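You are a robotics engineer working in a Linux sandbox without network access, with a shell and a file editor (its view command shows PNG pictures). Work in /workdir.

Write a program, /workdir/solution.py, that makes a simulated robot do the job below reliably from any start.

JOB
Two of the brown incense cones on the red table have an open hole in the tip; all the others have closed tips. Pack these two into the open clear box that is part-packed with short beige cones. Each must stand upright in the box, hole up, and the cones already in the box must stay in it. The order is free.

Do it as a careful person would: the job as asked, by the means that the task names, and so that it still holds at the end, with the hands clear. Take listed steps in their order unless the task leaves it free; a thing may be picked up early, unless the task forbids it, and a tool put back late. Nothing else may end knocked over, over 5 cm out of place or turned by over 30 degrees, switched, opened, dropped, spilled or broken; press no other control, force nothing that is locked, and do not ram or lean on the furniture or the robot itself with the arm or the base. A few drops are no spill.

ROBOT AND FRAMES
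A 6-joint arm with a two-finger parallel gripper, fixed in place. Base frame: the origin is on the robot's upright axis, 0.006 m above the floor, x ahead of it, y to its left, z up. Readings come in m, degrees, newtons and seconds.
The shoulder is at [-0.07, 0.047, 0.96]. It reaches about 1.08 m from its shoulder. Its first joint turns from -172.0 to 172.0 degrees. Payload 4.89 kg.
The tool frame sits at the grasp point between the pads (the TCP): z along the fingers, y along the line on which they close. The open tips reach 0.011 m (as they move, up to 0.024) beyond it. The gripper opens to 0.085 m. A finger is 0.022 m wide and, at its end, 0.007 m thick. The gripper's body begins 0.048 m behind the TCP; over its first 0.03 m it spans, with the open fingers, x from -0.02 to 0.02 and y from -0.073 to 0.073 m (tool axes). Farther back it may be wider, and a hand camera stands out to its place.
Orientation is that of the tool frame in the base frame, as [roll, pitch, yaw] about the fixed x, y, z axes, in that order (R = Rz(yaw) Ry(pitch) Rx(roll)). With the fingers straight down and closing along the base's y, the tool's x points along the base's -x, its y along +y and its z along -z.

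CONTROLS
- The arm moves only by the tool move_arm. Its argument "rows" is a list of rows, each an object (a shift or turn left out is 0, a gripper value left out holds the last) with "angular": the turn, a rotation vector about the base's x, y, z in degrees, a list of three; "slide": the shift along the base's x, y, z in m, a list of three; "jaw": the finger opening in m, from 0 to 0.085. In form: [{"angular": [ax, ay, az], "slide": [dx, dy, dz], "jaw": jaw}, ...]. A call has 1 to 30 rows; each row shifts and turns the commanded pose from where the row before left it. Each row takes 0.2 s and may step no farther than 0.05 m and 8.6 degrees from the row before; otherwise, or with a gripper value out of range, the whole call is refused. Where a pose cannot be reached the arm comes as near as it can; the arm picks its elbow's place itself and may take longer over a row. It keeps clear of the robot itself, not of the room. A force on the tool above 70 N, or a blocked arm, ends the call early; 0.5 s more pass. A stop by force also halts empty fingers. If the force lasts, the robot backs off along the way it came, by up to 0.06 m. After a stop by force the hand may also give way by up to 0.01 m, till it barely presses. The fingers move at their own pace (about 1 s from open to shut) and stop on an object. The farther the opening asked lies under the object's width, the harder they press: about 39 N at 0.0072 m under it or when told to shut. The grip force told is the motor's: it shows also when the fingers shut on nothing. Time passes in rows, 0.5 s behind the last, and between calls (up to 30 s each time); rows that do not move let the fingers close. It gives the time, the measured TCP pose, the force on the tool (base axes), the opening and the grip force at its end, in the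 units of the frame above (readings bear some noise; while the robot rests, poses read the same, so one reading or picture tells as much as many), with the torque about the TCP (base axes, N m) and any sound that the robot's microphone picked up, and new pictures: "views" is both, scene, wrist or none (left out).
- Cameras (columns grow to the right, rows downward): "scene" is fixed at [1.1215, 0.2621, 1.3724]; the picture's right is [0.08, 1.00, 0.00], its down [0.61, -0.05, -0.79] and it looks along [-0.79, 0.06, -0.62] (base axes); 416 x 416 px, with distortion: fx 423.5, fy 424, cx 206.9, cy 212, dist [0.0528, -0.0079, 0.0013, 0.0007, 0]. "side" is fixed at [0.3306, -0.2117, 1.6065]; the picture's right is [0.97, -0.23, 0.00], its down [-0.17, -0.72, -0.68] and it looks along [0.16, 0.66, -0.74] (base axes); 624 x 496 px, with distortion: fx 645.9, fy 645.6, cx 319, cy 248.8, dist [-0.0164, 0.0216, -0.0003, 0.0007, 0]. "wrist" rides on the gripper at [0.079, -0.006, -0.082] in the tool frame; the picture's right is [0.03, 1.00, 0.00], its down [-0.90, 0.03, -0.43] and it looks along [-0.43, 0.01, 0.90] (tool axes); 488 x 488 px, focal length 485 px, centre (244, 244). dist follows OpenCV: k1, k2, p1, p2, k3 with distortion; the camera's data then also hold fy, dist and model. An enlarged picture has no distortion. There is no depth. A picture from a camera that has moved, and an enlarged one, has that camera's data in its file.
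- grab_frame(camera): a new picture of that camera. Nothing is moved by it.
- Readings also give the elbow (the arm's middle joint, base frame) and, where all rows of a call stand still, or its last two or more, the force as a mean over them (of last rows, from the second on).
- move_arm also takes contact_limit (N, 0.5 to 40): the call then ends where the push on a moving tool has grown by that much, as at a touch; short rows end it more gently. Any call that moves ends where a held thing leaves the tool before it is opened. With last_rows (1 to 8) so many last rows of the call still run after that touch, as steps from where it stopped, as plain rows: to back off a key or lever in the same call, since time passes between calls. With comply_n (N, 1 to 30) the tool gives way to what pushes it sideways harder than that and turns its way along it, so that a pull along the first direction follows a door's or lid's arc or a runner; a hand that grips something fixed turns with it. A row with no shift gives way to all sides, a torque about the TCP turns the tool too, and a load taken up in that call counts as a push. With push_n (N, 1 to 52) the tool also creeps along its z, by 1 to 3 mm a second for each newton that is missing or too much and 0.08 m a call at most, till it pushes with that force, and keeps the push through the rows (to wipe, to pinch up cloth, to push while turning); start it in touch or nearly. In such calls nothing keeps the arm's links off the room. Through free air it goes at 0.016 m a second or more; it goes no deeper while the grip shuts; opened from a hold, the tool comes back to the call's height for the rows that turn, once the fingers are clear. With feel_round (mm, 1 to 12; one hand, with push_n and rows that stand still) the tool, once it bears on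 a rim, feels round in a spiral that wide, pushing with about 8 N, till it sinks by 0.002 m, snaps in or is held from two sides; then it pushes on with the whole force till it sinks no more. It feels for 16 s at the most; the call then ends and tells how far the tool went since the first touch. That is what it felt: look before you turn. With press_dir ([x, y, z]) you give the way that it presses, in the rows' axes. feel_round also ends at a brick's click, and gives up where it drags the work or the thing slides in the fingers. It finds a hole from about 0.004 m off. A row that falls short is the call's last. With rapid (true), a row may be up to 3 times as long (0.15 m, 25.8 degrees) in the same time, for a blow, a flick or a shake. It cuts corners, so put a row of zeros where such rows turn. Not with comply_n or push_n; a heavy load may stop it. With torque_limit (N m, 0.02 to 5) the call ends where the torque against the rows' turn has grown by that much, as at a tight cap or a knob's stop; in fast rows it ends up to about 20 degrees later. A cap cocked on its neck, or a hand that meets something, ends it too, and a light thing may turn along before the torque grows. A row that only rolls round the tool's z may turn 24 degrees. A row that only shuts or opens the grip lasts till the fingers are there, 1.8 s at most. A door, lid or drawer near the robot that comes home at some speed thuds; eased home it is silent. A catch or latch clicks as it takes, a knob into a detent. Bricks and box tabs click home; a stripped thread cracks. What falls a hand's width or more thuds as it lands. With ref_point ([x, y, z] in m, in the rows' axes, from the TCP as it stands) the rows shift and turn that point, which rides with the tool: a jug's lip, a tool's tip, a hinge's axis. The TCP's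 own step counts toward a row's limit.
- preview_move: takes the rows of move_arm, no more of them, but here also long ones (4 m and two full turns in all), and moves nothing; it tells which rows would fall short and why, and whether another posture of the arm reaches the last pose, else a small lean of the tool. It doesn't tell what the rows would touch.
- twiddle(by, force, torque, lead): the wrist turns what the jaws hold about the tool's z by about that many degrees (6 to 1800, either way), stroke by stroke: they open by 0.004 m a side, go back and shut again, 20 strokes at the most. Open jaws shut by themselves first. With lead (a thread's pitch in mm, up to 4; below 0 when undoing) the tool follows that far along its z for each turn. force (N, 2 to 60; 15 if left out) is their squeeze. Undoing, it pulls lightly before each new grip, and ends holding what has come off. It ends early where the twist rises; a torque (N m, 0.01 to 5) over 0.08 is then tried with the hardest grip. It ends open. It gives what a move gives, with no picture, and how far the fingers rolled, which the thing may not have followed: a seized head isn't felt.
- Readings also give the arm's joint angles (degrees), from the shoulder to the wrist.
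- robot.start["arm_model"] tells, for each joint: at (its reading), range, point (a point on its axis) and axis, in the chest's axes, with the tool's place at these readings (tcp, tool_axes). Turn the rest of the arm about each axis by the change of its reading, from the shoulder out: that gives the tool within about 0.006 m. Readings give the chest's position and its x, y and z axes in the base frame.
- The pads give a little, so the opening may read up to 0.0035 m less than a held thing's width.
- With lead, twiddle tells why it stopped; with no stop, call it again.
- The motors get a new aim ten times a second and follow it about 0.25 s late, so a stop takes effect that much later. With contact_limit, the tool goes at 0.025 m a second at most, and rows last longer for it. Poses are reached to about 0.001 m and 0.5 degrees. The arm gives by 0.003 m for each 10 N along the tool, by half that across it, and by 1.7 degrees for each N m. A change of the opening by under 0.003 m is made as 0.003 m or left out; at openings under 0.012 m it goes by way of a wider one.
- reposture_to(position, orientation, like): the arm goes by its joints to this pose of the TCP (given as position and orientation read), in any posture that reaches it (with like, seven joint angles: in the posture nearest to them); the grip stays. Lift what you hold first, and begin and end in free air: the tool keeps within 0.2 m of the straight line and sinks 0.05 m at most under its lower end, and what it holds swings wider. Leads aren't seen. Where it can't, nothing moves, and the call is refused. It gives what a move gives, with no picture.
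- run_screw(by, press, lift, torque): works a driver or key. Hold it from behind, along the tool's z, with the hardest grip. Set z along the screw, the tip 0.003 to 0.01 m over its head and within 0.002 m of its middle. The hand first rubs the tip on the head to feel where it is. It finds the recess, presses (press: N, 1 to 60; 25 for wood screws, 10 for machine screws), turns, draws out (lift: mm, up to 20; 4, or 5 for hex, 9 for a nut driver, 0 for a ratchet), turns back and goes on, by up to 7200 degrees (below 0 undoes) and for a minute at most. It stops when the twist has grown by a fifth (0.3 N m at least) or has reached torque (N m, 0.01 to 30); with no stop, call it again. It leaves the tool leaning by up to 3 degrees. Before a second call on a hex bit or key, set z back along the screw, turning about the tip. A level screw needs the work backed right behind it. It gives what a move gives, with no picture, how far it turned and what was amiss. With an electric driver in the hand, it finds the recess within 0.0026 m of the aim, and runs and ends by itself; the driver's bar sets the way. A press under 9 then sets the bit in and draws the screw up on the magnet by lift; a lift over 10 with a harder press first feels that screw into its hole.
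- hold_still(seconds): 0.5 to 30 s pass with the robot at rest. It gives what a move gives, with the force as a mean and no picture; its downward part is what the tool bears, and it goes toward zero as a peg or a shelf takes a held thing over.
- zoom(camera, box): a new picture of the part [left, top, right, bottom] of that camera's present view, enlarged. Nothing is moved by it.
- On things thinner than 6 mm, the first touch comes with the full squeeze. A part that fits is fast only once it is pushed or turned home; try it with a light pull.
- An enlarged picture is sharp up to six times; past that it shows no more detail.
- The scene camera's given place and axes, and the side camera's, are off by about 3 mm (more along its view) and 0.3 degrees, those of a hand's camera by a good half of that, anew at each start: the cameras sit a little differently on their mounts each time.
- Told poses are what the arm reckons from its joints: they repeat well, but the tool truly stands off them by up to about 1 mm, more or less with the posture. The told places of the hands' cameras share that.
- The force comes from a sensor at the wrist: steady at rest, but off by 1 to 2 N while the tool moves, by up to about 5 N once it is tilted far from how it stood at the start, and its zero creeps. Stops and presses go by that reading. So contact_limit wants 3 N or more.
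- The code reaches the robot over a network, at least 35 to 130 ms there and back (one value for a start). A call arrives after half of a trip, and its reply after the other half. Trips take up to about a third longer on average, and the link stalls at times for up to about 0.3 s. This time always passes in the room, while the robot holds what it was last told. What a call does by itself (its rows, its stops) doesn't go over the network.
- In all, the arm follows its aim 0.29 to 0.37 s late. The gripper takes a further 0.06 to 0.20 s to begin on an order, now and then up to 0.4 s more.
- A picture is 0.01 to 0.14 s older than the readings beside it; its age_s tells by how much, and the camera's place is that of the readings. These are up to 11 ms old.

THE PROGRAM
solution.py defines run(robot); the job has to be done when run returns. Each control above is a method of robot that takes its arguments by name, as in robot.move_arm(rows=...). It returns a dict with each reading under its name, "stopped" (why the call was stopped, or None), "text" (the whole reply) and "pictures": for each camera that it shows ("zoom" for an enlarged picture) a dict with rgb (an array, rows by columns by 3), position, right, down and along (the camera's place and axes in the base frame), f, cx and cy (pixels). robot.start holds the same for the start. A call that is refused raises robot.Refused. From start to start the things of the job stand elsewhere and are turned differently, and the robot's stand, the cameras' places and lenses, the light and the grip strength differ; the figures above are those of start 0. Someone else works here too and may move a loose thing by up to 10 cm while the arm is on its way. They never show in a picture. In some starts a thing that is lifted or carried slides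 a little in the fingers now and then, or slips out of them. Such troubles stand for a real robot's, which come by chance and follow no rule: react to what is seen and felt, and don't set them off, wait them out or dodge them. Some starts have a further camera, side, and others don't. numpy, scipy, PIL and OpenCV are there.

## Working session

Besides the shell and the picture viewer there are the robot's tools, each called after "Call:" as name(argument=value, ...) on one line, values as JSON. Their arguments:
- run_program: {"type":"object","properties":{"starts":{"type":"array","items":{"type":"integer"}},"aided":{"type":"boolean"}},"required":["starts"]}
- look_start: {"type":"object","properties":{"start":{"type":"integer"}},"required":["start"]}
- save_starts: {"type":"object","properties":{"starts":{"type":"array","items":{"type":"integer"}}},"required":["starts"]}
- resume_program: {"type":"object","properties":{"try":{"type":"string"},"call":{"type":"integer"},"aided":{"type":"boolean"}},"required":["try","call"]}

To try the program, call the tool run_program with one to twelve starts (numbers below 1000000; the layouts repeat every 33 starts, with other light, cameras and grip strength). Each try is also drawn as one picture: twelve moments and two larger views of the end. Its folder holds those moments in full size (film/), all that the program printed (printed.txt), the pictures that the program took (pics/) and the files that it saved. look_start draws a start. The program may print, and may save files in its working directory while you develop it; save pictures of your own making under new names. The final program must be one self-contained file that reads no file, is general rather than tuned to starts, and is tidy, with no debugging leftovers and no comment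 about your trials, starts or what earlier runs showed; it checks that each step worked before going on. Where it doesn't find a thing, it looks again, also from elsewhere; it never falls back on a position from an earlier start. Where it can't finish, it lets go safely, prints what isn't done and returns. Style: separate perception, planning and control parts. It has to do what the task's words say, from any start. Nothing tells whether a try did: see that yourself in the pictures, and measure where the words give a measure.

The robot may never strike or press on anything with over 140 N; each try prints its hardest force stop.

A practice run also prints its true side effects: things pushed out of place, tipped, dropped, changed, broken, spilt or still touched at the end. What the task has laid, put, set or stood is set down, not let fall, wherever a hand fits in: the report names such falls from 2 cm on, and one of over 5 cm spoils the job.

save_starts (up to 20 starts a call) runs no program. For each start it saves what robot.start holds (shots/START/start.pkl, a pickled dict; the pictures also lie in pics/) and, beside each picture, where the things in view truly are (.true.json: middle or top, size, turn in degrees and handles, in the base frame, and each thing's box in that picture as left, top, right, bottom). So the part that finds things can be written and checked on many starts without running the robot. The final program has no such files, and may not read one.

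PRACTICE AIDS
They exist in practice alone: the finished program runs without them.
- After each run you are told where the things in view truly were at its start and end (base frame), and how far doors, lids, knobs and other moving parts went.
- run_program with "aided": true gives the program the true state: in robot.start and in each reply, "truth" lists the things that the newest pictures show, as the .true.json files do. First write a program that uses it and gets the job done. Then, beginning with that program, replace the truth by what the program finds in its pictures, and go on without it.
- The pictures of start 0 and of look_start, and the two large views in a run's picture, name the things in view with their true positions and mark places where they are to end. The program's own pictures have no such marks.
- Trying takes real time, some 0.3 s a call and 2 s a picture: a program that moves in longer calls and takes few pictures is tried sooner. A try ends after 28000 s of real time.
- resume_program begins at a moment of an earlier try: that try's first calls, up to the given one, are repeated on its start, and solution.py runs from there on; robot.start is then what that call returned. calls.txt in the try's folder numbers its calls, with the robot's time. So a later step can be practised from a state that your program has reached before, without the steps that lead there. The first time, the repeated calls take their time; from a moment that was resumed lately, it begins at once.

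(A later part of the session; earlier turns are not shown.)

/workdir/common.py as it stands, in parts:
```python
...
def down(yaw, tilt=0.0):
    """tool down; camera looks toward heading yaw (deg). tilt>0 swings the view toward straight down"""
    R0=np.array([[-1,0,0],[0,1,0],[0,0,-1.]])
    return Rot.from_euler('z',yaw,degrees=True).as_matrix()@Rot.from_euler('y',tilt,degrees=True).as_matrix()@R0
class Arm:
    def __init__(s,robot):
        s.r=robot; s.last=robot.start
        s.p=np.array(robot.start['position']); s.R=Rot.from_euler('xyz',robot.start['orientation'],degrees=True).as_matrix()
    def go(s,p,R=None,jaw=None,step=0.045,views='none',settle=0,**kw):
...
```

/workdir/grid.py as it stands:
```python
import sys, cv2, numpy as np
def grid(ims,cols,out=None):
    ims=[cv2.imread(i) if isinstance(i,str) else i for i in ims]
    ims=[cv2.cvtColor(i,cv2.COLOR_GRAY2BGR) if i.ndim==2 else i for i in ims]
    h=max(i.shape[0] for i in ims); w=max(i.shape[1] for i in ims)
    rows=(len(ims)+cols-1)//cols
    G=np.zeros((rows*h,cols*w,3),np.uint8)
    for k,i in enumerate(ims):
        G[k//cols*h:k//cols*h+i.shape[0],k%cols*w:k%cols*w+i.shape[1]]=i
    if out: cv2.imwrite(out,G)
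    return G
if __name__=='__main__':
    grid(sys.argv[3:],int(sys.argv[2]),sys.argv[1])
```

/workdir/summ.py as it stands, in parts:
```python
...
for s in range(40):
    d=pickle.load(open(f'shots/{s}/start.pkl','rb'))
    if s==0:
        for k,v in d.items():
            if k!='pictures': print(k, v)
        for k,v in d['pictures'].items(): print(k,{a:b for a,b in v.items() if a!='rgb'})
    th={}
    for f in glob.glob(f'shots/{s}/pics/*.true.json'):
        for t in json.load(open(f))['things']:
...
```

View /workdir/my/g.png

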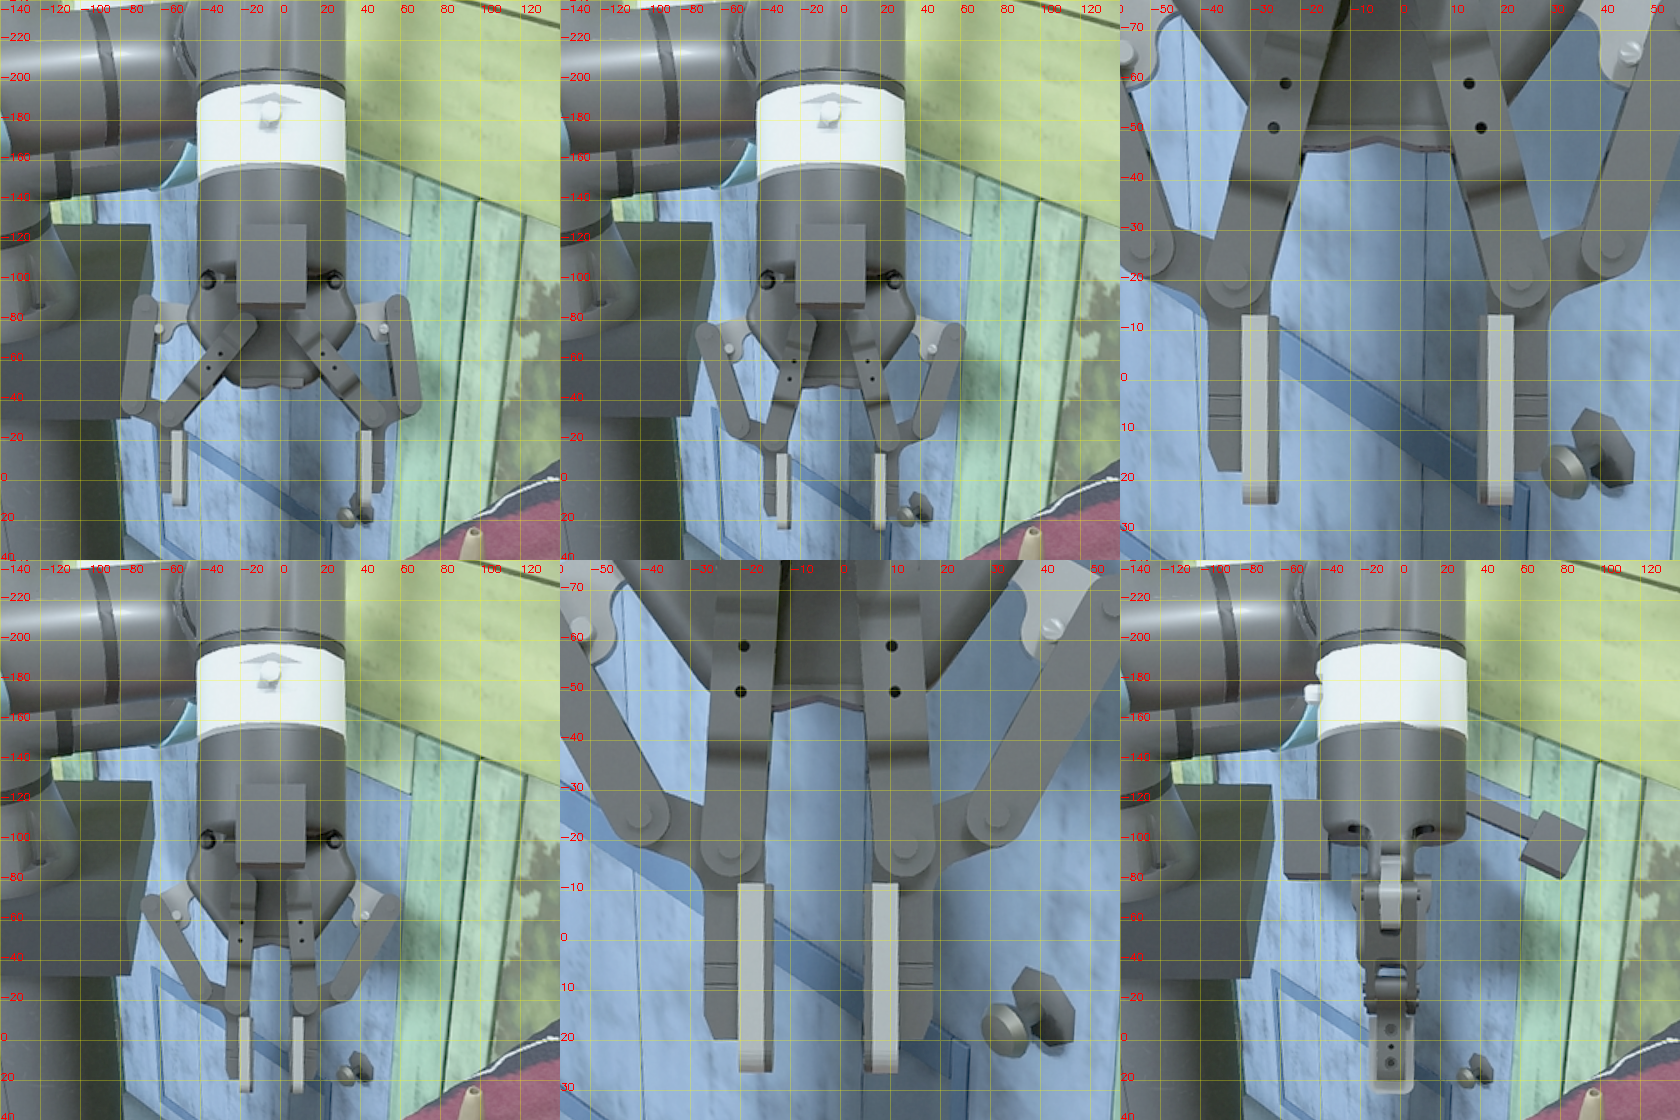

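```bash
cd /workdir; cat > t.py <<'E'
import pickle, glob, json, numpy as np, cv2
from grid import grid
def truth(s):
    th={}
    for f in glob.glob(f'shots/{s}/pics/*.true.json'):
        for t in json.load(open(f))['things']: th[(t['name'],tuple(t.get('centre',t.get('top'))))]=t
    return list(th.values())
def proj(p,X):
    d=X-p['position']; z=d@p['along']; x=(d@p['right'])/z; y=(d@p['down'])/z
    k=p.get('dist',np.zeros(5)); r=np.minimum(x*x+y*y,1); g=1+k[0]*r+k[1]*r*r
    return p['cx']+p['f']*x*g,p['cy']+p.get('fy',p['f'])*y*g
ims=[]
for s in range(33):
    d=pickle.load(open(f'shots/{s}/start.pkl','rb')); T=truth(s)
    print(s,[t['yaw'] for t in T if 'pale' in t['name'] or 'mott' in t['name']][:5],[(t['size']) for t in T if 'part-p' in t['name']], [d['pictures'][c].get('model') for c in ('scene','side')], d['pictures']['wrist']['f'],d['pictures']['wrist']['rgb'].shape, np.round(d['pictures']['wrist']['position']-d['position'],3),np.round(d['pictures']['wrist']['along'],2), d['chest position'][2])
    if s not in (0,1,3,7,10,13,16,20,21,25,28,32): continue
    x,y=np.meshgrid(np.arange(0,1.2,.003),np.arange(1.15,-0.05,-.003))
    X=np.dstack([x,y,x*0+.76]); p=d['pictures']['scene']; u,v=proj(p,X)
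    im=cv2.remap(p['rgb'][...,::-1].copy(),u.astype('f4'),v.astype('f4'),1)
    for t in T:
        if 'hollow' in t['name'] or 'open' in t['name']:
            c=t.get('centre',t.get('top')); cv2.circle(im,(int(c[0]/.003),int((1.15-c[1])/.003)),7,(0,255,0),1)
    for r in (.6,.8,1.): cv2.circle(im,(0,int(1.15/.003)),int(r/.003),(255,255,0),1)
    cv2.putText(im,str(s),(5,20),0,.6,(0,255,255),2); ims.append(im)
grid(ims,4,'my/g.png')
E
python3 t.py
```

```text
0 [-47.0, -47.0, -47.0, -8.0, -47.0] [] ['radial', 'radial'] 484.8 (488, 488, 3) [-0.079 -0.005  0.083] [ 0.43  0.01 -0.9 ] 0.9601
1 [] [[0.125, 0.096, 0.045]] ['radial', 'radial'] 430.6 (488, 488, 3) [-0.075 -0.004  0.081] [ 0.37 -0.07 -0.93] 0.9601
2 [-51.0, -51.0, -51.0, -51.0, -51.0] [] ['radial', 'radial'] 502.1 (488, 488, 3) [-0.081  0.     0.082] [ 0.42  0.01 -0.91] 0.9598
3 [3.0, -34.0, -33.0, -44.0, -32.0] [] ['radial', 'radial'] 428.8 (488, 488, 3) [-0.076  0.     0.084] [ 0.47  0.03 -0.88] 0.96
4 [-73.0, -46.0, -46.0, -46.0, -46.0] [] ['radial', 'radial'] 438.5 (488, 488, 3) [-0.073  0.005  0.083] [ 0.36  0.05 -0.93] 0.9598
5 [-83.0, 14.0, -11.0, -43.0, -43.0] [] ['radial', 'radial'] 497.5 (488, 488, 3) [-0.076  0.003  0.083] [ 0.43 -0.05 -0.9 ] 0.96
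6 [] [[0.125, 0.096, 0.045]] ['radial', 'radial'] 496.4 (488, 488, 3) [-0.084  0.005  0.087] [ 0.48  0.   -0.88] 0.96
7 [-63.0, -42.0, -42.0, -42.0, -33.0] [] ['radial', 'radial'] 519.5 (488, 488, 3) [-0.075  0.006  0.086] [ 0.41  0.04 -0.91] 0.96
8 [] [[0.125, 0.096, 0.045]] ['radial', 'radial'] 438.4 (488, 488, 3) [-0.078 -0.001  0.082] [ 0.4   0.01 -0.92] 0.9601
9 [-69.0, -39.0, -50.0, -39.0, -39.0] [] ['radial', 'radial'] 420.0 (488, 488, 3) [-0.078  0.003  0.082] [ 0.45  0.02 -0.89] 0.96
10 [] [[0.125, 0.096, 0.045]] ['radial', 'radial'] 496.2 (488, 488, 3) [-0.079  0.003  0.084] [ 0.38 -0.05 -0.92] 0.9599
11 [] [[0.125, 0.096, 0.045]] ['radial', 'radial'] 483.3 (488, 488, 3) [-0.075 -0.005  0.083] [ 0.45  0.03 -0.89] 0.9601
12 [] [[0.125, 0.096, 0.045]] ['radial', 'radial'] 499.5 (488, 488, 3) [-0.077 -0.002  0.085] [ 0.47  0.06 -0.88] 0.9601
13 [-80.0, -42.0, -41.0, -41.0, -41.0] [] ['radial', 'radial'] 502.1 (488, 488, 3) [-0.083 -0.003  0.085] [ 0.35  0.04 -0.93] 0.9599
14 [-30.0, -46.0, -46.0, -46.0, -46.0] [] ['radial', 'radial'] 520.3 (488, 488, 3) [-0.079  0.005  0.084] [ 0.39 -0.   -0.92] 0.9598
15 [] [[0.125, 0.096, 0.045]] ['radial', 'radial'] 435.0 (488, 488, 3) [-0.081  0.006  0.082] [ 0.42  0.04 -0.91] 0.96
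16 [-61.0, -30.0, -59.0, -82.0, -52.0] [] ['radial', 'radial'] 515.4 (488, 488, 3) [-0.078 -0.005  0.087] [ 0.41 -0.04 -0.91] 0.9601
17 [-37.0, -60.0, -33.0, -39.0, -39.0] [] ['radial', 'radial'] 487.5 (488, 488, 3) [-0.076 -0.003  0.087] [ 0.46 -0.01 -0.89] 0.9601
18 [] [[0.125, 0.096, 0.045]] ['radial', 'radial'] 428.6 (488, 488, 3) [-0.076 -0.005  0.083] [ 0.43 -0.01 -0.9 ] 0.9599
19 [-57.0, -35.0, -69.0, -44.0, -44.0] [] ['radial', 'radial'] 449.0 (488, 488, 3) [-0.076  0.     0.082] [ 0.38  0.   -0.93] 0.9601
20 [-22.0, -89.0, -40.0, -40.0, -53.0] [] ['radial', 'radial'] 464.2 (488, 488, 3) [-0.073 -0.003  0.083] [ 0.4  -0.06 -0.91] 0.9601
21 [] [[0.125, 0.096, 0.045]] ['radial', 'radial'] 436.6 (488, 488, 3) [-0.078  0.005  0.083] [ 0.5  -0.06 -0.87] 0.96
22 [-49.0, -49.0, -49.0, -49.0, -49.0] [] ['radial', 'radial'] 466.2 (488, 488, 3) [-0.077  0.001  0.081] [ 0.35 -0.01 -0.94] 0.9601
23 [-47.0, -47.0, -47.0, -47.0, -47.0] [] ['radial', 'radial'] 488.8 (488, 488, 3) [-0.079 -0.004  0.081] [ 0.44  0.03 -0.9 ] 0.9599
24 [-52.0, -48.0, -48.0, -48.0, -48.0] [] ['radial', 'radial'] 474.6 (488, 488, 3) [-0.078 -0.002  0.083] [ 0.46  0.02 -0.89] 0.96
25 [-88.0, -15.0, -47.0, -54.0, -47.0] [] ['radial', 'radial'] 428.4 (488, 488, 3) [-0.082  0.007  0.087] [ 0.35 -0.01 -0.94] 0.9601
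26 [-49.0, -49.0, -49.0, -49.0, -49.0] [] ['radial', 'radial'] 488.4 (488, 488, 3) [-0.08   0.001  0.087] [ 0.37 -0.   -0.93] 0.9602
27 [-45.0, -13.0, -45.0, -45.0, -45.0] [] ['radial', 'radial'] 446.8 (488, 488, 3) [-0.077  0.002  0.082] [ 0.47 -0.04 -0.88] 0.9599
28 [-88.0, -49.0, -49.0, -49.0, -38.0] [] ['radial', 'radial'] 454.6 (488, 488, 3) [-0.079  0.     0.084] [ 0.38 -0.01 -0.92] 0.9599
29 [] [[0.125, 0.096, 0.045]] ['radial', 'radial'] 421.0 (488, 488, 3) [-0.072  0.004  0.081] [ 0.41  0.02 -0.91] 0.96
30 [-48.0, -47.0, -47.0, -47.0, -31.0] [] ['radial', 'radial'] 503.4 (488, 488, 3) [-0.084 -0.     0.087] [ 0.4   0.06 -0.91] 0.9599
31 [] [[0.125, 0.096, 0.045]] ['radial', 'radial'] 452.2 (488, 488, 3) [-0.078 -0.001  0.086] [ 0.49 -0.   -0.87] 0.96
32 [-40.0, -40.0, -40.0, -40.0, -40.0] [] ['radial', 'radial'] 507.4 (488, 488, 3) [-0.08   0.005  0.088] [ 0.49 -0.03 -0.87] 0.96
```

View /workdir/my/g.png

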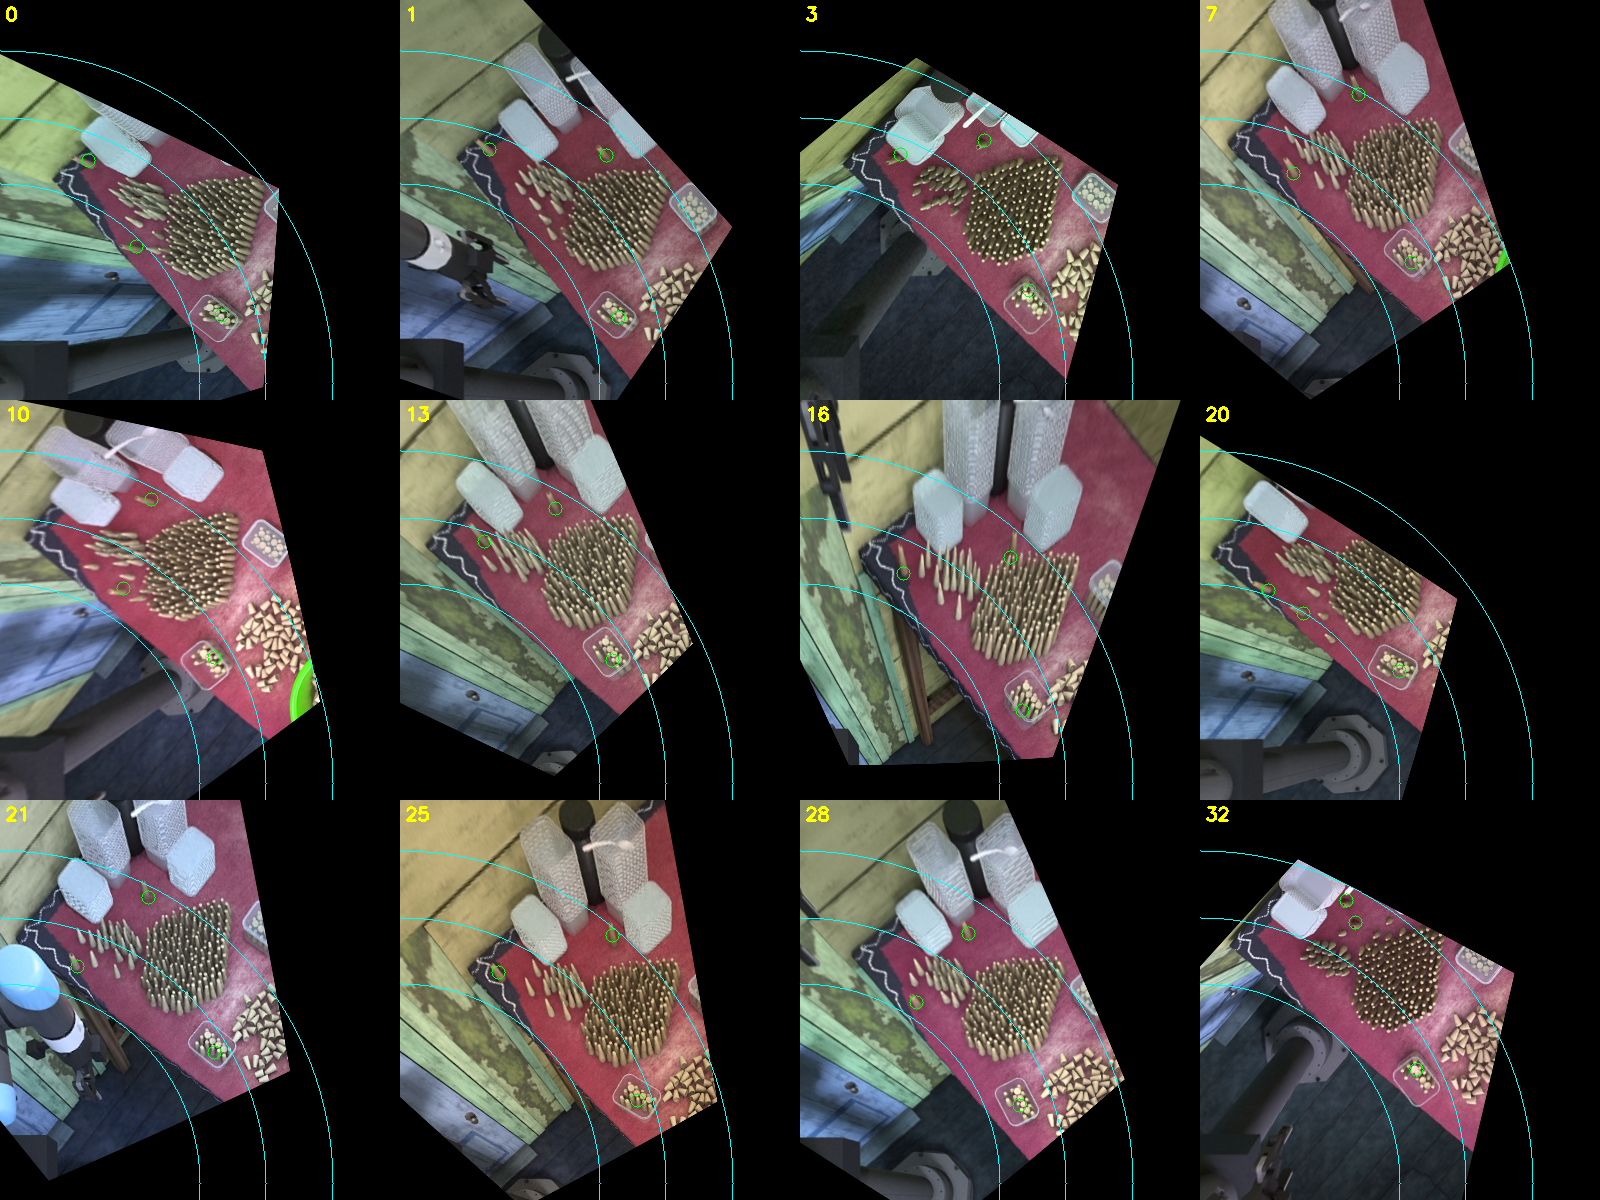

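```bash
cd /workdir; cat common.py > solution.py; cat >> solution.py <<'E'
def stretch(P,R):
    z=R[:,2]; W=P-z*0.242-np.array([0.06,0,0.96])
    q=np.arctan2(W[1],W[0])-np.arcsin(0.134/np.hypot(W[0],W[1]))
    n=np.array([-np.sin(q),np.cos(q),0]); a=np.cross(z,n); a/=np.linalg.norm(a)
    return np.linalg.norm(W-0.1*a-0.134*n)
def run(robot):
    a=Arm(robot); out=[]
    try: job(robot,a,out)
    finally: pickle.dump(out,open('probe.pkl','wb'))
def job(robot,a,out):
    def cones(r=None): return sorted([t for t in (r or a.last)['truth'] if 'hollow' in t['name']],key=lambda t:max(t['size']))
    def box(r=None): return [t for t in (r or a.last)['truth'] if t['name']=='open box'][0]
    def say(tag): print('##',tag,a.last['time'],a.last['position'],'w',a.last['gripper_width'],a.last['gripper_force'],a.last['stopped'],[(c['centre'],c['tilt']) for c in cones()],box()['top'],box()['yaw'],[l for l in a.last['text'].split('\n') if 'sound' in l or 'hear' in l])
    def go(tag,p,R=None,**kw):
        r=a.go(p,R,views='wrist',**kw); out.append((tag,r)); say(tag); return r
    def pol(r,b,z): return np.array([r*np.cos(np.radians(b)),r*np.sin(np.radians(b)),z])
    say('start')
    for r,b,z,t in [(0.66,24,1.08,10),(0.66,42,1.08,10),(0.66,59,1.08,10),(0.80,55,1.05,0),(0.80,46,1.05,0)]:
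        go('survey',pol(r,b,z),down(b,t))
    B=box(); b=np.array(B['top']); cam=np.array([0.079,0,-0.082])
    R=down(B['yaw']+90,25)
    for dx in (-0.035,0.035): go('box',b+[0,0,0.25]-R@cam+R[:,1]*dx,R)
    for k in (0,1):
        for attempt in range(3):
            C=cones()[k]; c=np.array(C['centre']); c[2]=C['foot_top_z'][1]; h=C['size'][2]
            if C['tilt']>10: print('## LYING'); break
            head=np.degrees(np.arctan2(c[1],c[0]-0.06))-10
            if np.degrees(np.arctan2(c[1],c[0]))>58 and np.hypot(*c[:2])<0.8: head+=50
            for tilt in range(0,-35,-5):
                R=down(head,tilt); G=c-[0,0,0.016]-R[:,2]*0.024
                if stretch(G+[0,0,0.08],R)<0.80: break
            go('high',np.r_[G[:2]-R[:2,2]*0.12,G[2]+0.14],R,jaw=0.085)
            go('hover',G+[0,0,0.06],R)
            if np.linalg.norm(np.array(cones()[k]['centre'][:2])-c[:2])>0.002: print('## MOVED'); continue
            go('pre',G+[0,0,0.025],R,jaw=0.032,settle=4)
            if np.linalg.norm(np.array(cones()[k]['centre'][:2])-c[:2])>0.002: print('## MOVED'); continue
            go('down',G,R,step=0.01)
            go('grip',G,R,jaw=0.0,settle=5)
            go('lift',G+[0,0,0.075],R,step=0.015)
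            B=box(); b=np.array(B['top']); y=np.radians(B['yaw']); ex=np.array([np.cos(y),np.sin(y),0]); ey=np.array([-ex[1],ex[0],0])
            R2=down(B['yaw']+90,tilt)
            S=b+ex*(0.033,0.003)[k]-ey*0.0245+[0,0,h-0.016]-R2[:,2]*0.024
            go('carry',S+[0,0,0.07],R2,step=0.03)
            if a.last['stopped'] or a.last['gripper_width']<0.005:
                print('## LOST',a.last['text']); go('lost',np.array(a.last['position'])+[0,0,0.1],jaw=0.085,settle=5); break
            go('over',S+[0,0,0.05],R2,step=0.01)
            go('low',S+[0,0,0.008],R2,step=0.005,contact_limit=5)
            go('touch',S-[0,0,0.004],R2,step=0.001,contact_limit=4)
            go('open',np.array(a.last['position']),R2,jaw=a.last['gripper_width']+0.006,settle=4)
            go('up',S+[0,0,0.08],R2,step=0.01)
            break
    R=down(B['yaw']+90,25)
    go('end',b+[0,0,0.25]-R@cam,R,jaw=0.085)
E
sed -i "s/^        print('go'.*$/        if 'out of reach' in s.last['text']: print('## REACH')/" solution.py; cp solution.py aided1.py
```

```text
(no output)
```

Call:
run_program(starts=[0,2,5], aided=true)

```text
start 0: the program ran to its end; ended at 76 s after 35 calls; force stops 0; side effects: none; picture: runs/005_start0/film.png
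truly, at the start (base frame, m): dark hollow-tipped incense cone middle [0.264, 0.668, 0.773], turned 168.0 degrees; open box top [0.665, 0.204, 0.755], turned -38.0 degrees; dark hollow-tipped incense cone middle [0.408, 0.41, 0.777], turned 142.0 degrees; pale slim incense cone middle [0.365, 0.569, 0.774], turned -47.0 degrees; pale slim incense cone middle [0.384, 0.548, 0.771], turned -47.0 degrees; pale slim incense cone middle [0.387, 0.571, 0.771], turned -47.0 degrees; pale slim incense cone middle [0.409, 0.487, 0.772], turned -8.0 degrees; pale slim incense cone middle [0.385, 0.593, 0.771], turned -47.0 degrees; pale slim incense cone middle [0.404, 0.557, 0.771], turned -47.0 degrees; pale slim incense cone middle [0.405, 0.583, 0.771], turned -47.0 degrees; pale slim incense cone middle [0.402, 0.605, 0.771], turned -47.0 degrees; clear box lid middle [0.374, 0.701, 0.806], turned -46.0 degrees; pale slim incense cone middle [0.424, 0.555, 0.771], turned -47.0 degrees; pale slim incense cone middle [0.43, 0.534, 0.772], turned -47.0 degrees; clear box lid middle [0.375, 0.701, 0.802], turned -46.0 degrees; pale slim incense cone middle [0.436, 0.513, 0.772], turned -47.0 degrees
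truly, at the end (base frame, m): dark hollow-tipped incense cone middle [0.682, 0.159, 0.775], turned 108.0 degrees; open box top [0.666, 0.201, 0.755], turned -36.0 degrees; dark hollow-tipped incense cone middle [0.654, 0.179, 0.779], turned 157.0 degrees; short incense cone middle [0.683, 0.205, 0.772], turned -36.0 degrees; short incense cone middle [0.666, 0.218, 0.77], turned -36.0 degrees; short incense cone middle [0.7, 0.193, 0.772], turned -36.0 degrees; short incense cone middle [0.649, 0.229, 0.77], turned -34.0 degrees; short incense cone middle [0.682, 0.222, 0.77], turned -36.0 degrees; short incense cone middle [0.665, 0.233, 0.772], turned -36.0 degrees; part-packed cone box middle [0.666, 0.201, 0.776], turned -36.0 degrees; short incense cone middle [0.699, 0.209, 0.769], turned -36.0 degrees; short incense cone middle [0.667, 0.201, 0.771], turned -34.0 degrees; short incense cone middle [0.684, 0.188, 0.773], turned -36.0 degrees; short incense cone middle [0.715, 0.194, 0.772], turned -36.0 degrees; short incense cone middle [0.647, 0.245, 0.773], turned -35.0 degrees; short incense cone middle [0.648, 0.212, 0.769], turned -34.0 degrees
topped in row 13: the force on the tool changed by as much as was asked; the commanded pose now lies on the row's line, as far along as the tool got [([0.678, 0.163, 0.776], 1), ([0.408, 0.41, 0.777], 0)] [0.665, 0.204, 0.755] -38.0 []
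## open 47.0 [0.6759, 0.1642, 0.8025] w 0.024 0.0 None [([0.68, 0.16, 0.775], 0), ([0.408, 0.41, 0.777], 0)] [0.666, 0.201, 0.755] -36.0 []
## up 49.6 [0.6762, 0.164, 0.8826] w 0.024 0.0 None [([0.68, 0.16, 0.775], 0), ([0.408, 0.41, 0.777], 0)] [0.666, 0.201, 0.755] -36.0 []
## high 52.1 [0.4076, 0.4099, 0.9483] w 0.0852 0.1 None [([0.68, 0.16, 0.775], 0), ([0.408, 0.41, 0.777], 0)] [0.666, 0.201, 0.755] -36.0 []
## hover 53.3 [0.4077, 0.4101, 0.868] w 0.0852 0.1 None [([0.68, 0.16, 0.775], 0), ([0.408, 0.41, 0.777], 0)] [0.666, 0.201, 0.755] -36.0 []
## pre 55.1 [0.4083, 0.41, 0.8333] w 0.0325 0.0 None [([0.68, 0.16, 0.775], 0), ([0.408, 0.41, 0.777], 0)] [0.666, 0.201, 0.755] -36.0 []
## down 56.5 [0.4076, 0.4098, 0.8077] w 0.0325 0.1 None [([0.68, 0.16, 0.775], 0), ([0.408, 0.41, 0.777], 0)] [0.666, 0.201, 0.755] -36.0 []
## grip 58.4 [0.4088, 0.4095, 0.8076] w 0.0156 39.2 None [([0.68, 0.16, 0.775], 0), ([0.409, 0.409, 0.777], 0)] [0.666, 0.201, 0.755] -36.0 []
## lift 60.4 [0.4079, 0.4105, 0.8838] w 0.0156 38.9 None [([0.68, 0.16, 0.775], 0), ([0.408, 0.41, 0.853], 0)] [0.666, 0.201, 0.755] -36.0 []
## carry 63.5 [0.654, 0.1786, 0.8791] w 0.0156 39.0 None [([0.68, 0.16, 0.775], 0), ([0.654, 0.178, 0.848], 1)] [0.666, 0.201, 0.755] -36.0 []
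## over 64.9 [0.654, 0.1798, 0.8585] w 0.0156 38.6 None [([0.68, 0.16, 0.775], 0), ([0.654, 0.179, 0.827], 0)] [0.666, 0.201, 0.755] -36.0 []
## low 67.5 [0.6541, 0.18, 0.8175] w 0.0156 38.8 None [([0.68, 0.16, 0.775], 0), ([0.654, 0.179, 0.786], 0)] [0.666, 0.201, 0.755] -36.0 []
## touch 70.4 [0.6539, 0.18, 0.8095] w 0.0156 38.6 stopped in row 11: the force on the tool changed by as much as was asked; the commanded pose now lies on the row's line, as far along as the tool got [([0.68, 0.16, 0.775], 0), ([0.654, 0.179, 0.778], 0)] [0.666, 0.201, 0.755] -36.0 []
## open 72.2 [0.6538, 0.1799, 0.8095] w 0.0219 0.1 None [([0.682, 0.159, 0.775], 0), ([0.654, 0.179, 0.779], 0)] [0.666, 0.201, 0.755] -36.0 []
## up 74.5 [0.6537, 0.1791, 0.8888] w 0.0219 0.1 None [([0.682, 0.159, 0.775], 0), ([0.654, 0.179, 0.779], 0)] [0.666, 0.201, 0.755] -36.0 []
## end 76.1 [0.6877, 0.2304, 0.8972] w 0.0848 0.1 None [([0.682, 0.159, 0.775], 0), ([0.654, 0.179, 0.779], 0)] [0.666, 0.201, 0.755] -36.0 []

start 2: the program ran to its end; ended at 65 s after 32 calls; force stops 2, the hardest at 98 N; side effects: box side tipped; box side tipped; box side tipped; box side tipped; box side tipped; box side tipped; picture: runs/005_start2/film.png
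truly, at the start (base frame, m): dark hollow-tipped incense cone middle [0.595, 0.695, 0.78], turned 39.0 degrees; open box top [0.67, 0.182, 0.762], turned -51.0 degrees; dark hollow-tipped incense cone middle [0.377, 0.489, 0.783], turned 118.0 degrees; mottled tan incense cone middle [0.539, 0.365, 0.776], turned -51.0 degrees; mottled tan incense cone middle [0.531, 0.386, 0.776], turned -51.0 degrees; mottled tan incense cone middle [0.571, 0.341, 0.781], turned -51.0 degrees; mottled tan incense cone middle [0.56, 0.362, 0.776], turned -51.0 degrees; mottled tan incense cone middle [0.539, 0.407, 0.781], turned -51.0 degrees; mottled tan incense cone middle [0.554, 0.39, 0.776], turned -51.0 degrees; mottled tan incense cone middle [0.583, 0.361, 0.781], turned -51.0 degrees; mottled tan incense cone middle [0.525, 0.426, 0.776], turned -51.0 degrees; mottled tan incense cone middle [0.573, 0.38, 0.776], turned -51.0 degrees; mottled tan incense cone middle [0.596, 0.342, 0.778], turned -51.0 degrees; mottled tan incense cone middle [0.561, 0.411, 0.776], turned -51.0 degrees; mottled tan incense cone middle [0.61, 0.323, 0.778], turned -51.0 degrees; mottled tan incense cone middle [0.548, 0.429, 0.776], turned -51.0 degrees
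truly, at the end (base frame, m): dark hollow-tipped incense cone middle [0.595, 0.695, 0.78], turned 39.0 degrees; open box top [0.67, 0.179, 0.762], turned -50.0 degrees; dark hollow-tipped incense cone middle [0.653, 0.161, 0.785], turned 110.0 degrees; short incense cone middle [0.688, 0.179, 0.778], turned -50.0 degrees; short incense cone middle [0.674, 0.196, 0.776], turned -50.0 degrees; short incense cone middle [0.702, 0.164, 0.778], turned -50.0 degrees; short incense cone middle [0.66, 0.211, 0.777], turned -48.0 degrees; short incense cone middle [0.691, 0.195, 0.776], turned -50.0 degrees; short incense cone middle [0.677, 0.211, 0.778], turned -50.0 degrees; part-packed cone box middle [0.67, 0.179, 0.782], turned -50.0 degrees; short incense cone middle [0.704, 0.179, 0.775], turned -50.0 degrees; short incense cone middle [0.672, 0.179, 0.777], turned -48.0 degrees; short incense cone middle [0.685, 0.162, 0.779], turned -50.0 degrees; short incense cone middle [0.662, 0.227, 0.779], turned -48.0 degrees; short incense cone middle [0.716, 0.161, 0.778], turned -50.0 degrees; short incense cone middle [0.656, 0.194, 0.776], turned -48.0 degrees
topped in row 4: the force on the tool changed by as much as was asked; the commanded pose now lies on the row's line, as far along as the tool got [([0.595, 0.695, 0.78], 0), ([0.377, 0.489, 0.783], 0)] [0.67, 0.181, 0.762] -51.0 []
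## open 36.4 [0.6716, 0.1409, 0.822] w 0.036 0.0 None [([0.595, 0.695, 0.78], 0), ([0.377, 0.489, 0.783], 0)] [0.67, 0.179, 0.762] -50.0 []
## up 38.4 [0.6717, 0.1409, 0.8893] w 0.036 0.1 None [([0.595, 0.695, 0.78], 0), ([0.377, 0.489, 0.783], 0)] [0.67, 0.179, 0.762] -50.0 []
## high 41.3 [0.3767, 0.4893, 0.9539] w 0.0853 0.0 None [([0.595, 0.695, 0.78], 0), ([0.377, 0.489, 0.783], 0)] [0.67, 0.179, 0.762] -50.0 []
## hover 42.4 [0.3772, 0.4881, 0.8746] w 0.0853 0.0 None [([0.595, 0.695, 0.78], 0), ([0.377, 0.489, 0.783], 0)] [0.67, 0.179, 0.762] -50.0 []
## pre 44.1 [0.3773, 0.4892, 0.8389] w 0.0324 0.0 None [([0.595, 0.695, 0.78], 0), ([0.377, 0.489, 0.783], 0)] [0.67, 0.179, 0.762] -50.0 []
## down 45.3 [0.377, 0.4887, 0.8141] w 0.0324 0.0 None [([0.595, 0.695, 0.78], 0), ([0.377, 0.489, 0.783], 0)] [0.67, 0.179, 0.762] -50.0 []
## grip 47.2 [0.377, 0.4888, 0.814] w 0.0156 27.7 None [([0.595, 0.695, 0.78], 0), ([0.377, 0.489, 0.783], 0)] [0.67, 0.179, 0.762] -50.0 []
## lift 49.1 [0.3764, 0.4884, 0.8891] w 0.0156 27.3 None [([0.595, 0.695, 0.78], 0), ([0.377, 0.489, 0.858], 0)] [0.67, 0.179, 0.762] -50.0 []
## carry 52.8 [0.6543, 0.1618, 0.8862] w 0.0156 27.6 None [([0.595, 0.695, 0.78], 0), ([0.655, 0.162, 0.855], 1)] [0.67, 0.179, 0.762] -50.0 []
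## over 54.0 [0.6533, 0.1607, 0.8662] w 0.0156 27.3 None [([0.595, 0.695, 0.78], 0), ([0.654, 0.161, 0.835], 1)] [0.67, 0.179, 0.762] -50.0 []
## low 56.5 [0.653, 0.161, 0.8238] w 0.0156 28.0 None [([0.595, 0.695, 0.78], 0), ([0.654, 0.161, 0.793], 0)] [0.67, 0.179, 0.762] -50.0 []
## touch 59.3 [0.6528, 0.161, 0.8159] w 0.0156 27.3 stopped in row 11: the force on the tool changed by as much as was asked; the commanded pose now lies on the row's line, as far along as the tool got [([0.595, 0.695, 0.78], 0), ([0.653, 0.161, 0.785], 0)] [0.67, 0.179, 0.762] -50.0 []
## open 61.0 [0.6529, 0.1609, 0.8159] w 0.0212 0.1 None [([0.595, 0.695, 0.78], 0), ([0.653, 0.161, 0.785], 0)] [0.67, 0.179, 0.762] -50.0 []
## up 63.5 [0.6531, 0.161, 0.8961] w 0.0212 0.1 None [([0.595, 0.695, 0.78], 0), ([0.653, 0.161, 0.785], 0)] [0.67, 0.179, 0.762] -50.0 []
## end 64.9 [0.6982, 0.203, 0.9043] w 0.0853 0.0 None [([0.595, 0.695, 0.78], 0), ([0.653, 0.161, 0.785], 0)] [0.67, 0.179, 0.762] -50.0 []

start 5: the program ran to its end; ended at 68 s after 32 calls; force stops 0; side effects: none; picture: runs/005_start5/film.png
truly, at the start (base frame, m): dark hollow-tipped incense cone middle [0.547, 0.756, 0.777], turned -60.0 degrees; open box top [0.684, 0.277, 0.759], turned -52.0 degrees; dark hollow-tipped incense cone middle [0.328, 0.552, 0.78], turned -37.0 degrees; pale slim incense cone middle [0.419, 0.54, 0.776], turned -83.0 degrees; pale slim incense cone middle [0.35, 0.603, 0.775], turned 14.0 degrees; pale slim incense cone middle [0.445, 0.577, 0.777], turned -11.0 degrees; pale slim incense cone middle [0.398, 0.615, 0.776], turned -43.0 degrees; mottled tan incense cone middle [0.495, 0.51, 0.773], turned -43.0 degrees; mottled tan incense cone middle [0.507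, 0.472, 0.773], turned -43.0 degrees; mottled tan incense cone middle [0.512, 0.494, 0.779], turned -43.0 degrees; pale slim incense cone middle [0.352, 0.644, 0.778], turned -43.0 degrees; mottled tan incense cone middle [0.518, 0.452, 0.773], turned -43.0 degrees; pale slim incense cone middle [0.419, 0.615, 0.776], turned -43.0 degrees; pale slim incense cone middle [0.33, 0.653, 0.775], turned -58.0 degrees; pale slim incense cone middle [0.392, 0.636, 0.775], turned -43.0 degrees; mottled tan incense cone middle [0.501, 0.532, 0.773], turned -43.0 degrees
truly, at the end (base frame, m): dark hollow-tipped incense cone middle [0.686, 0.234, 0.779], turned -67.0 degrees; open box top [0.685, 0.274, 0.759], turned -50.0 degrees; dark hollow-tipped incense cone middle [0.668, 0.257, 0.782], turned -101.0 degrees; short incense cone middle [0.702, 0.274, 0.776], turned -50.0 degrees; short incense cone middle [0.689, 0.291, 0.774], turned -50.0 degrees; short incense cone middle [0.716, 0.258, 0.776], turned -50.0 degrees; short incense cone middle [0.676, 0.306, 0.777], turned -49.0 degrees; short incense cone middle [0.705, 0.29, 0.774], turned -50.0 degrees; short incense cone middle [0.692, 0.306, 0.776], turned -50.0 degrees; part-packed cone box middle [0.685, 0.274, 0.78], turned -50.0 degrees; short incense cone middle [0.719, 0.274, 0.773], turned -50.0 degrees; short incense cone middle [0.686, 0.274, 0.775], turned -49.0 degrees; short incense cone middle [0.699, 0.257, 0.777], turned -51.0 degrees; short incense cone middle [0.677, 0.322, 0.776], turned -49.0 degrees; short incense cone middle [0.73, 0.256, 0.776], turned -50.0 degrees; short incense cone middle [0.671, 0.29, 0.773], turned -49.0 degrees
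the tool changed by as much as was asked; the commanded pose now lies on the row's line, as far along as the tool got [([0.684, 0.237, 0.779], 0), ([0.328, 0.552, 0.78], 0)] [0.684, 0.277, 0.759] -52.0 []
## open 37.3 [0.6836, 0.2346, 0.8066] w 0.024 0.0 None [([0.686, 0.234, 0.779], 0), ([0.328, 0.552, 0.78], 0)] [0.685, 0.274, 0.759] -50.0 []
## up 39.9 [0.6838, 0.2345, 0.8865] w 0.024 0.1 None [([0.686, 0.234, 0.779], 0), ([0.328, 0.552, 0.78], 0)] [0.685, 0.274, 0.759] -50.0 []
## high 42.9 [0.3286, 0.5526, 0.9514] w 0.0848 0.0 None [([0.686, 0.234, 0.779], 0), ([0.328, 0.552, 0.78], 0)] [0.685, 0.274, 0.759] -50.0 []
## hover 44.0 [0.3277, 0.5524, 0.8713] w 0.0848 0.1 None [([0.686, 0.234, 0.779], 0), ([0.328, 0.552, 0.78], 0)] [0.685, 0.274, 0.759] -50.0 []
## pre 45.8 [0.328, 0.5516, 0.8355] w 0.032 0.1 None [([0.686, 0.234, 0.779], 0), ([0.328, 0.552, 0.78], 0)] [0.685, 0.274, 0.759] -50.0 []
## down 47.2 [0.328, 0.5517, 0.8114] w 0.0316 0.1 None [([0.686, 0.234, 0.779], 0), ([0.328, 0.552, 0.78], 0)] [0.685, 0.274, 0.759] -50.0 []
## grip 49.2 [0.3278, 0.5521, 0.8111] w 0.0156 31.6 None [([0.686, 0.234, 0.779], 0), ([0.328, 0.552, 0.781], 1)] [0.685, 0.274, 0.759] -50.0 []
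## lift 51.0 [0.3277, 0.5518, 0.8859] w 0.0156 31.1 None [([0.686, 0.234, 0.779], 0), ([0.328, 0.552, 0.855], 1)] [0.685, 0.274, 0.759] -50.0 []
## carry 55.0 [0.6694, 0.2561, 0.8822] w 0.0156 31.9 None [([0.686, 0.234, 0.779], 0), ([0.669, 0.257, 0.852], 1)] [0.685, 0.274, 0.759] -50.0 []
## over 56.2 [0.6671, 0.2562, 0.8635] w 0.0156 31.5 None [([0.686, 0.234, 0.779], 0), ([0.667, 0.257, 0.833], 1)] [0.685, 0.274, 0.759] -50.0 []
## low 58.8 [0.6686, 0.2563, 0.8214] w 0.0156 31.6 None [([0.686, 0.234, 0.779], 0), ([0.669, 0.257, 0.791], 1)] [0.685, 0.274, 0.759] -50.0 []
## touch 61.9 [0.6682, 0.2563, 0.8128] w 0.0156 31.7 stopped in row 12: the force on the tool changed by as much as was asked; the commanded pose now lies on the row's line, as far along as the tool got [([0.686, 0.234, 0.779], 0), ([0.668, 0.257, 0.782], 0)] [0.685, 0.274, 0.759] -50.0 []
## open 63.7 [0.6681, 0.2564, 0.8128] w 0.0213 0.0 None [([0.685, 0.234, 0.779], 0), ([0.668, 0.257, 0.782], 0)] [0.685, 0.274, 0.759] -50.0 []
## up 66.3 [0.6681, 0.2561, 0.8928] w 0.0213 0.0 None [([0.686, 0.234, 0.779], 0), ([0.668, 0.257, 0.782], 0)] [0.685, 0.274, 0.759] -50.0 []
## end 67.9 [0.7136, 0.2976, 0.901] w 0.0852 0.1 None [([0.686, 0.234, 0.779], 0), ([0.668, 0.257, 0.782], 0)] [0.685, 0.274, 0.759] -50.0 []
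```

```bash
cd /workdir; cut -c1-150 runs/005_start2/printed.txt | sed -n 8,16p; grep -c REACH runs/005_*/printed.txt; ls runs/005_start2/film; python3 - <<'E'
import pickle
from grid import grid
o=pickle.load(open('runs/005_start2/probe.pkl','rb'))
import glob,cv2
f=sorted(glob.glob('runs/005_start2/film/*'))
grid([r['pictures']['wrist']['rgb'][...,::-1] for t,r in [o[i] for i in (0,1,2,3,4,5,7,8)]]+[f[4]],3,'my/g.png')
E
```

```text
## box 14.7 [0.6762, 0.2328, 0.9047] w 0.0853 0.1 None [([0.595, 0.695, 0.78], 0), ([0.377, 0.489, 0.783], 0)] [0.67, 0.182, 0.762] -51.0 []
## high 18.4 [0.596, 0.6945, 0.9472] w 0.0853 0.1 None [([0.595, 0.695, 0.78], 0), ([0.377, 0.489, 0.783], 0)] [0.67, 0.182, 0.762] -51.0 []
## hover 20.3 [0.5942, 0.695, 0.868] w 0.0853 0.1 None [([0.595, 0.695, 0.78], 0), ([0.377, 0.489, 0.783], 0)] [0.67, 0.182, 0.762] -51.0 []
## pre 22.0 [0.6023, 0.6917, 0.8701] w 0.0308 0.2 None [([0.595, 0.695, 0.78], 0), ([0.377, 0.489, 0.783], 0)] [0.67, 0.182, 0.762] -51.0 []
## down 23.0 [0.6034, 0.6931, 0.8706] w 0.0316 0.2 stopped in row 3: the force on the tool passed its limit at 79 N (the readings are from after the s
## grip 24.1 [0.6074, 0.6935, 0.8655] w 0.0335 1.4 stopped in row 3: the force on the tool passed its limit at 98 N (the readings are from after the s
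## lift 25.2 [0.5955, 0.6927, 0.8837] w 0.0304 0.0 None [([0.595, 0.695, 0.78], 0), ([0.377, 0.489, 0.783], 0)] [0.67, 0.182, 0.762] -51.0 []
## carry 29.6 [0.6721, 0.1423, 0.8791] w 0.0304 0.1 None [([0.595, 0.695, 0.78], 0), ([0.377, 0.489, 0.783], 0)] [0.67, 0.182, 0.762] -51.0 []
## over 30.7 [0.6713, 0.1406, 0.8604] w 0.0304 0.1 None [([0.595, 0.695, 0.78], 0), ([0.377, 0.489, 0.783], 0)] [0.67, 0.182, 0.762] -51.0 []
runs/005_start0/printed.txt:0
runs/005_start2/printed.txt:0
runs/005_start5/printed.txt:0
00_0s.png
01_6s.png
02_13s.png
03_18s.png
04_24s.png
05_30s.png
06_41s.png
07_47s.png
08_53s.png
09_59s.png
10_65s.png
11_65s.png
```

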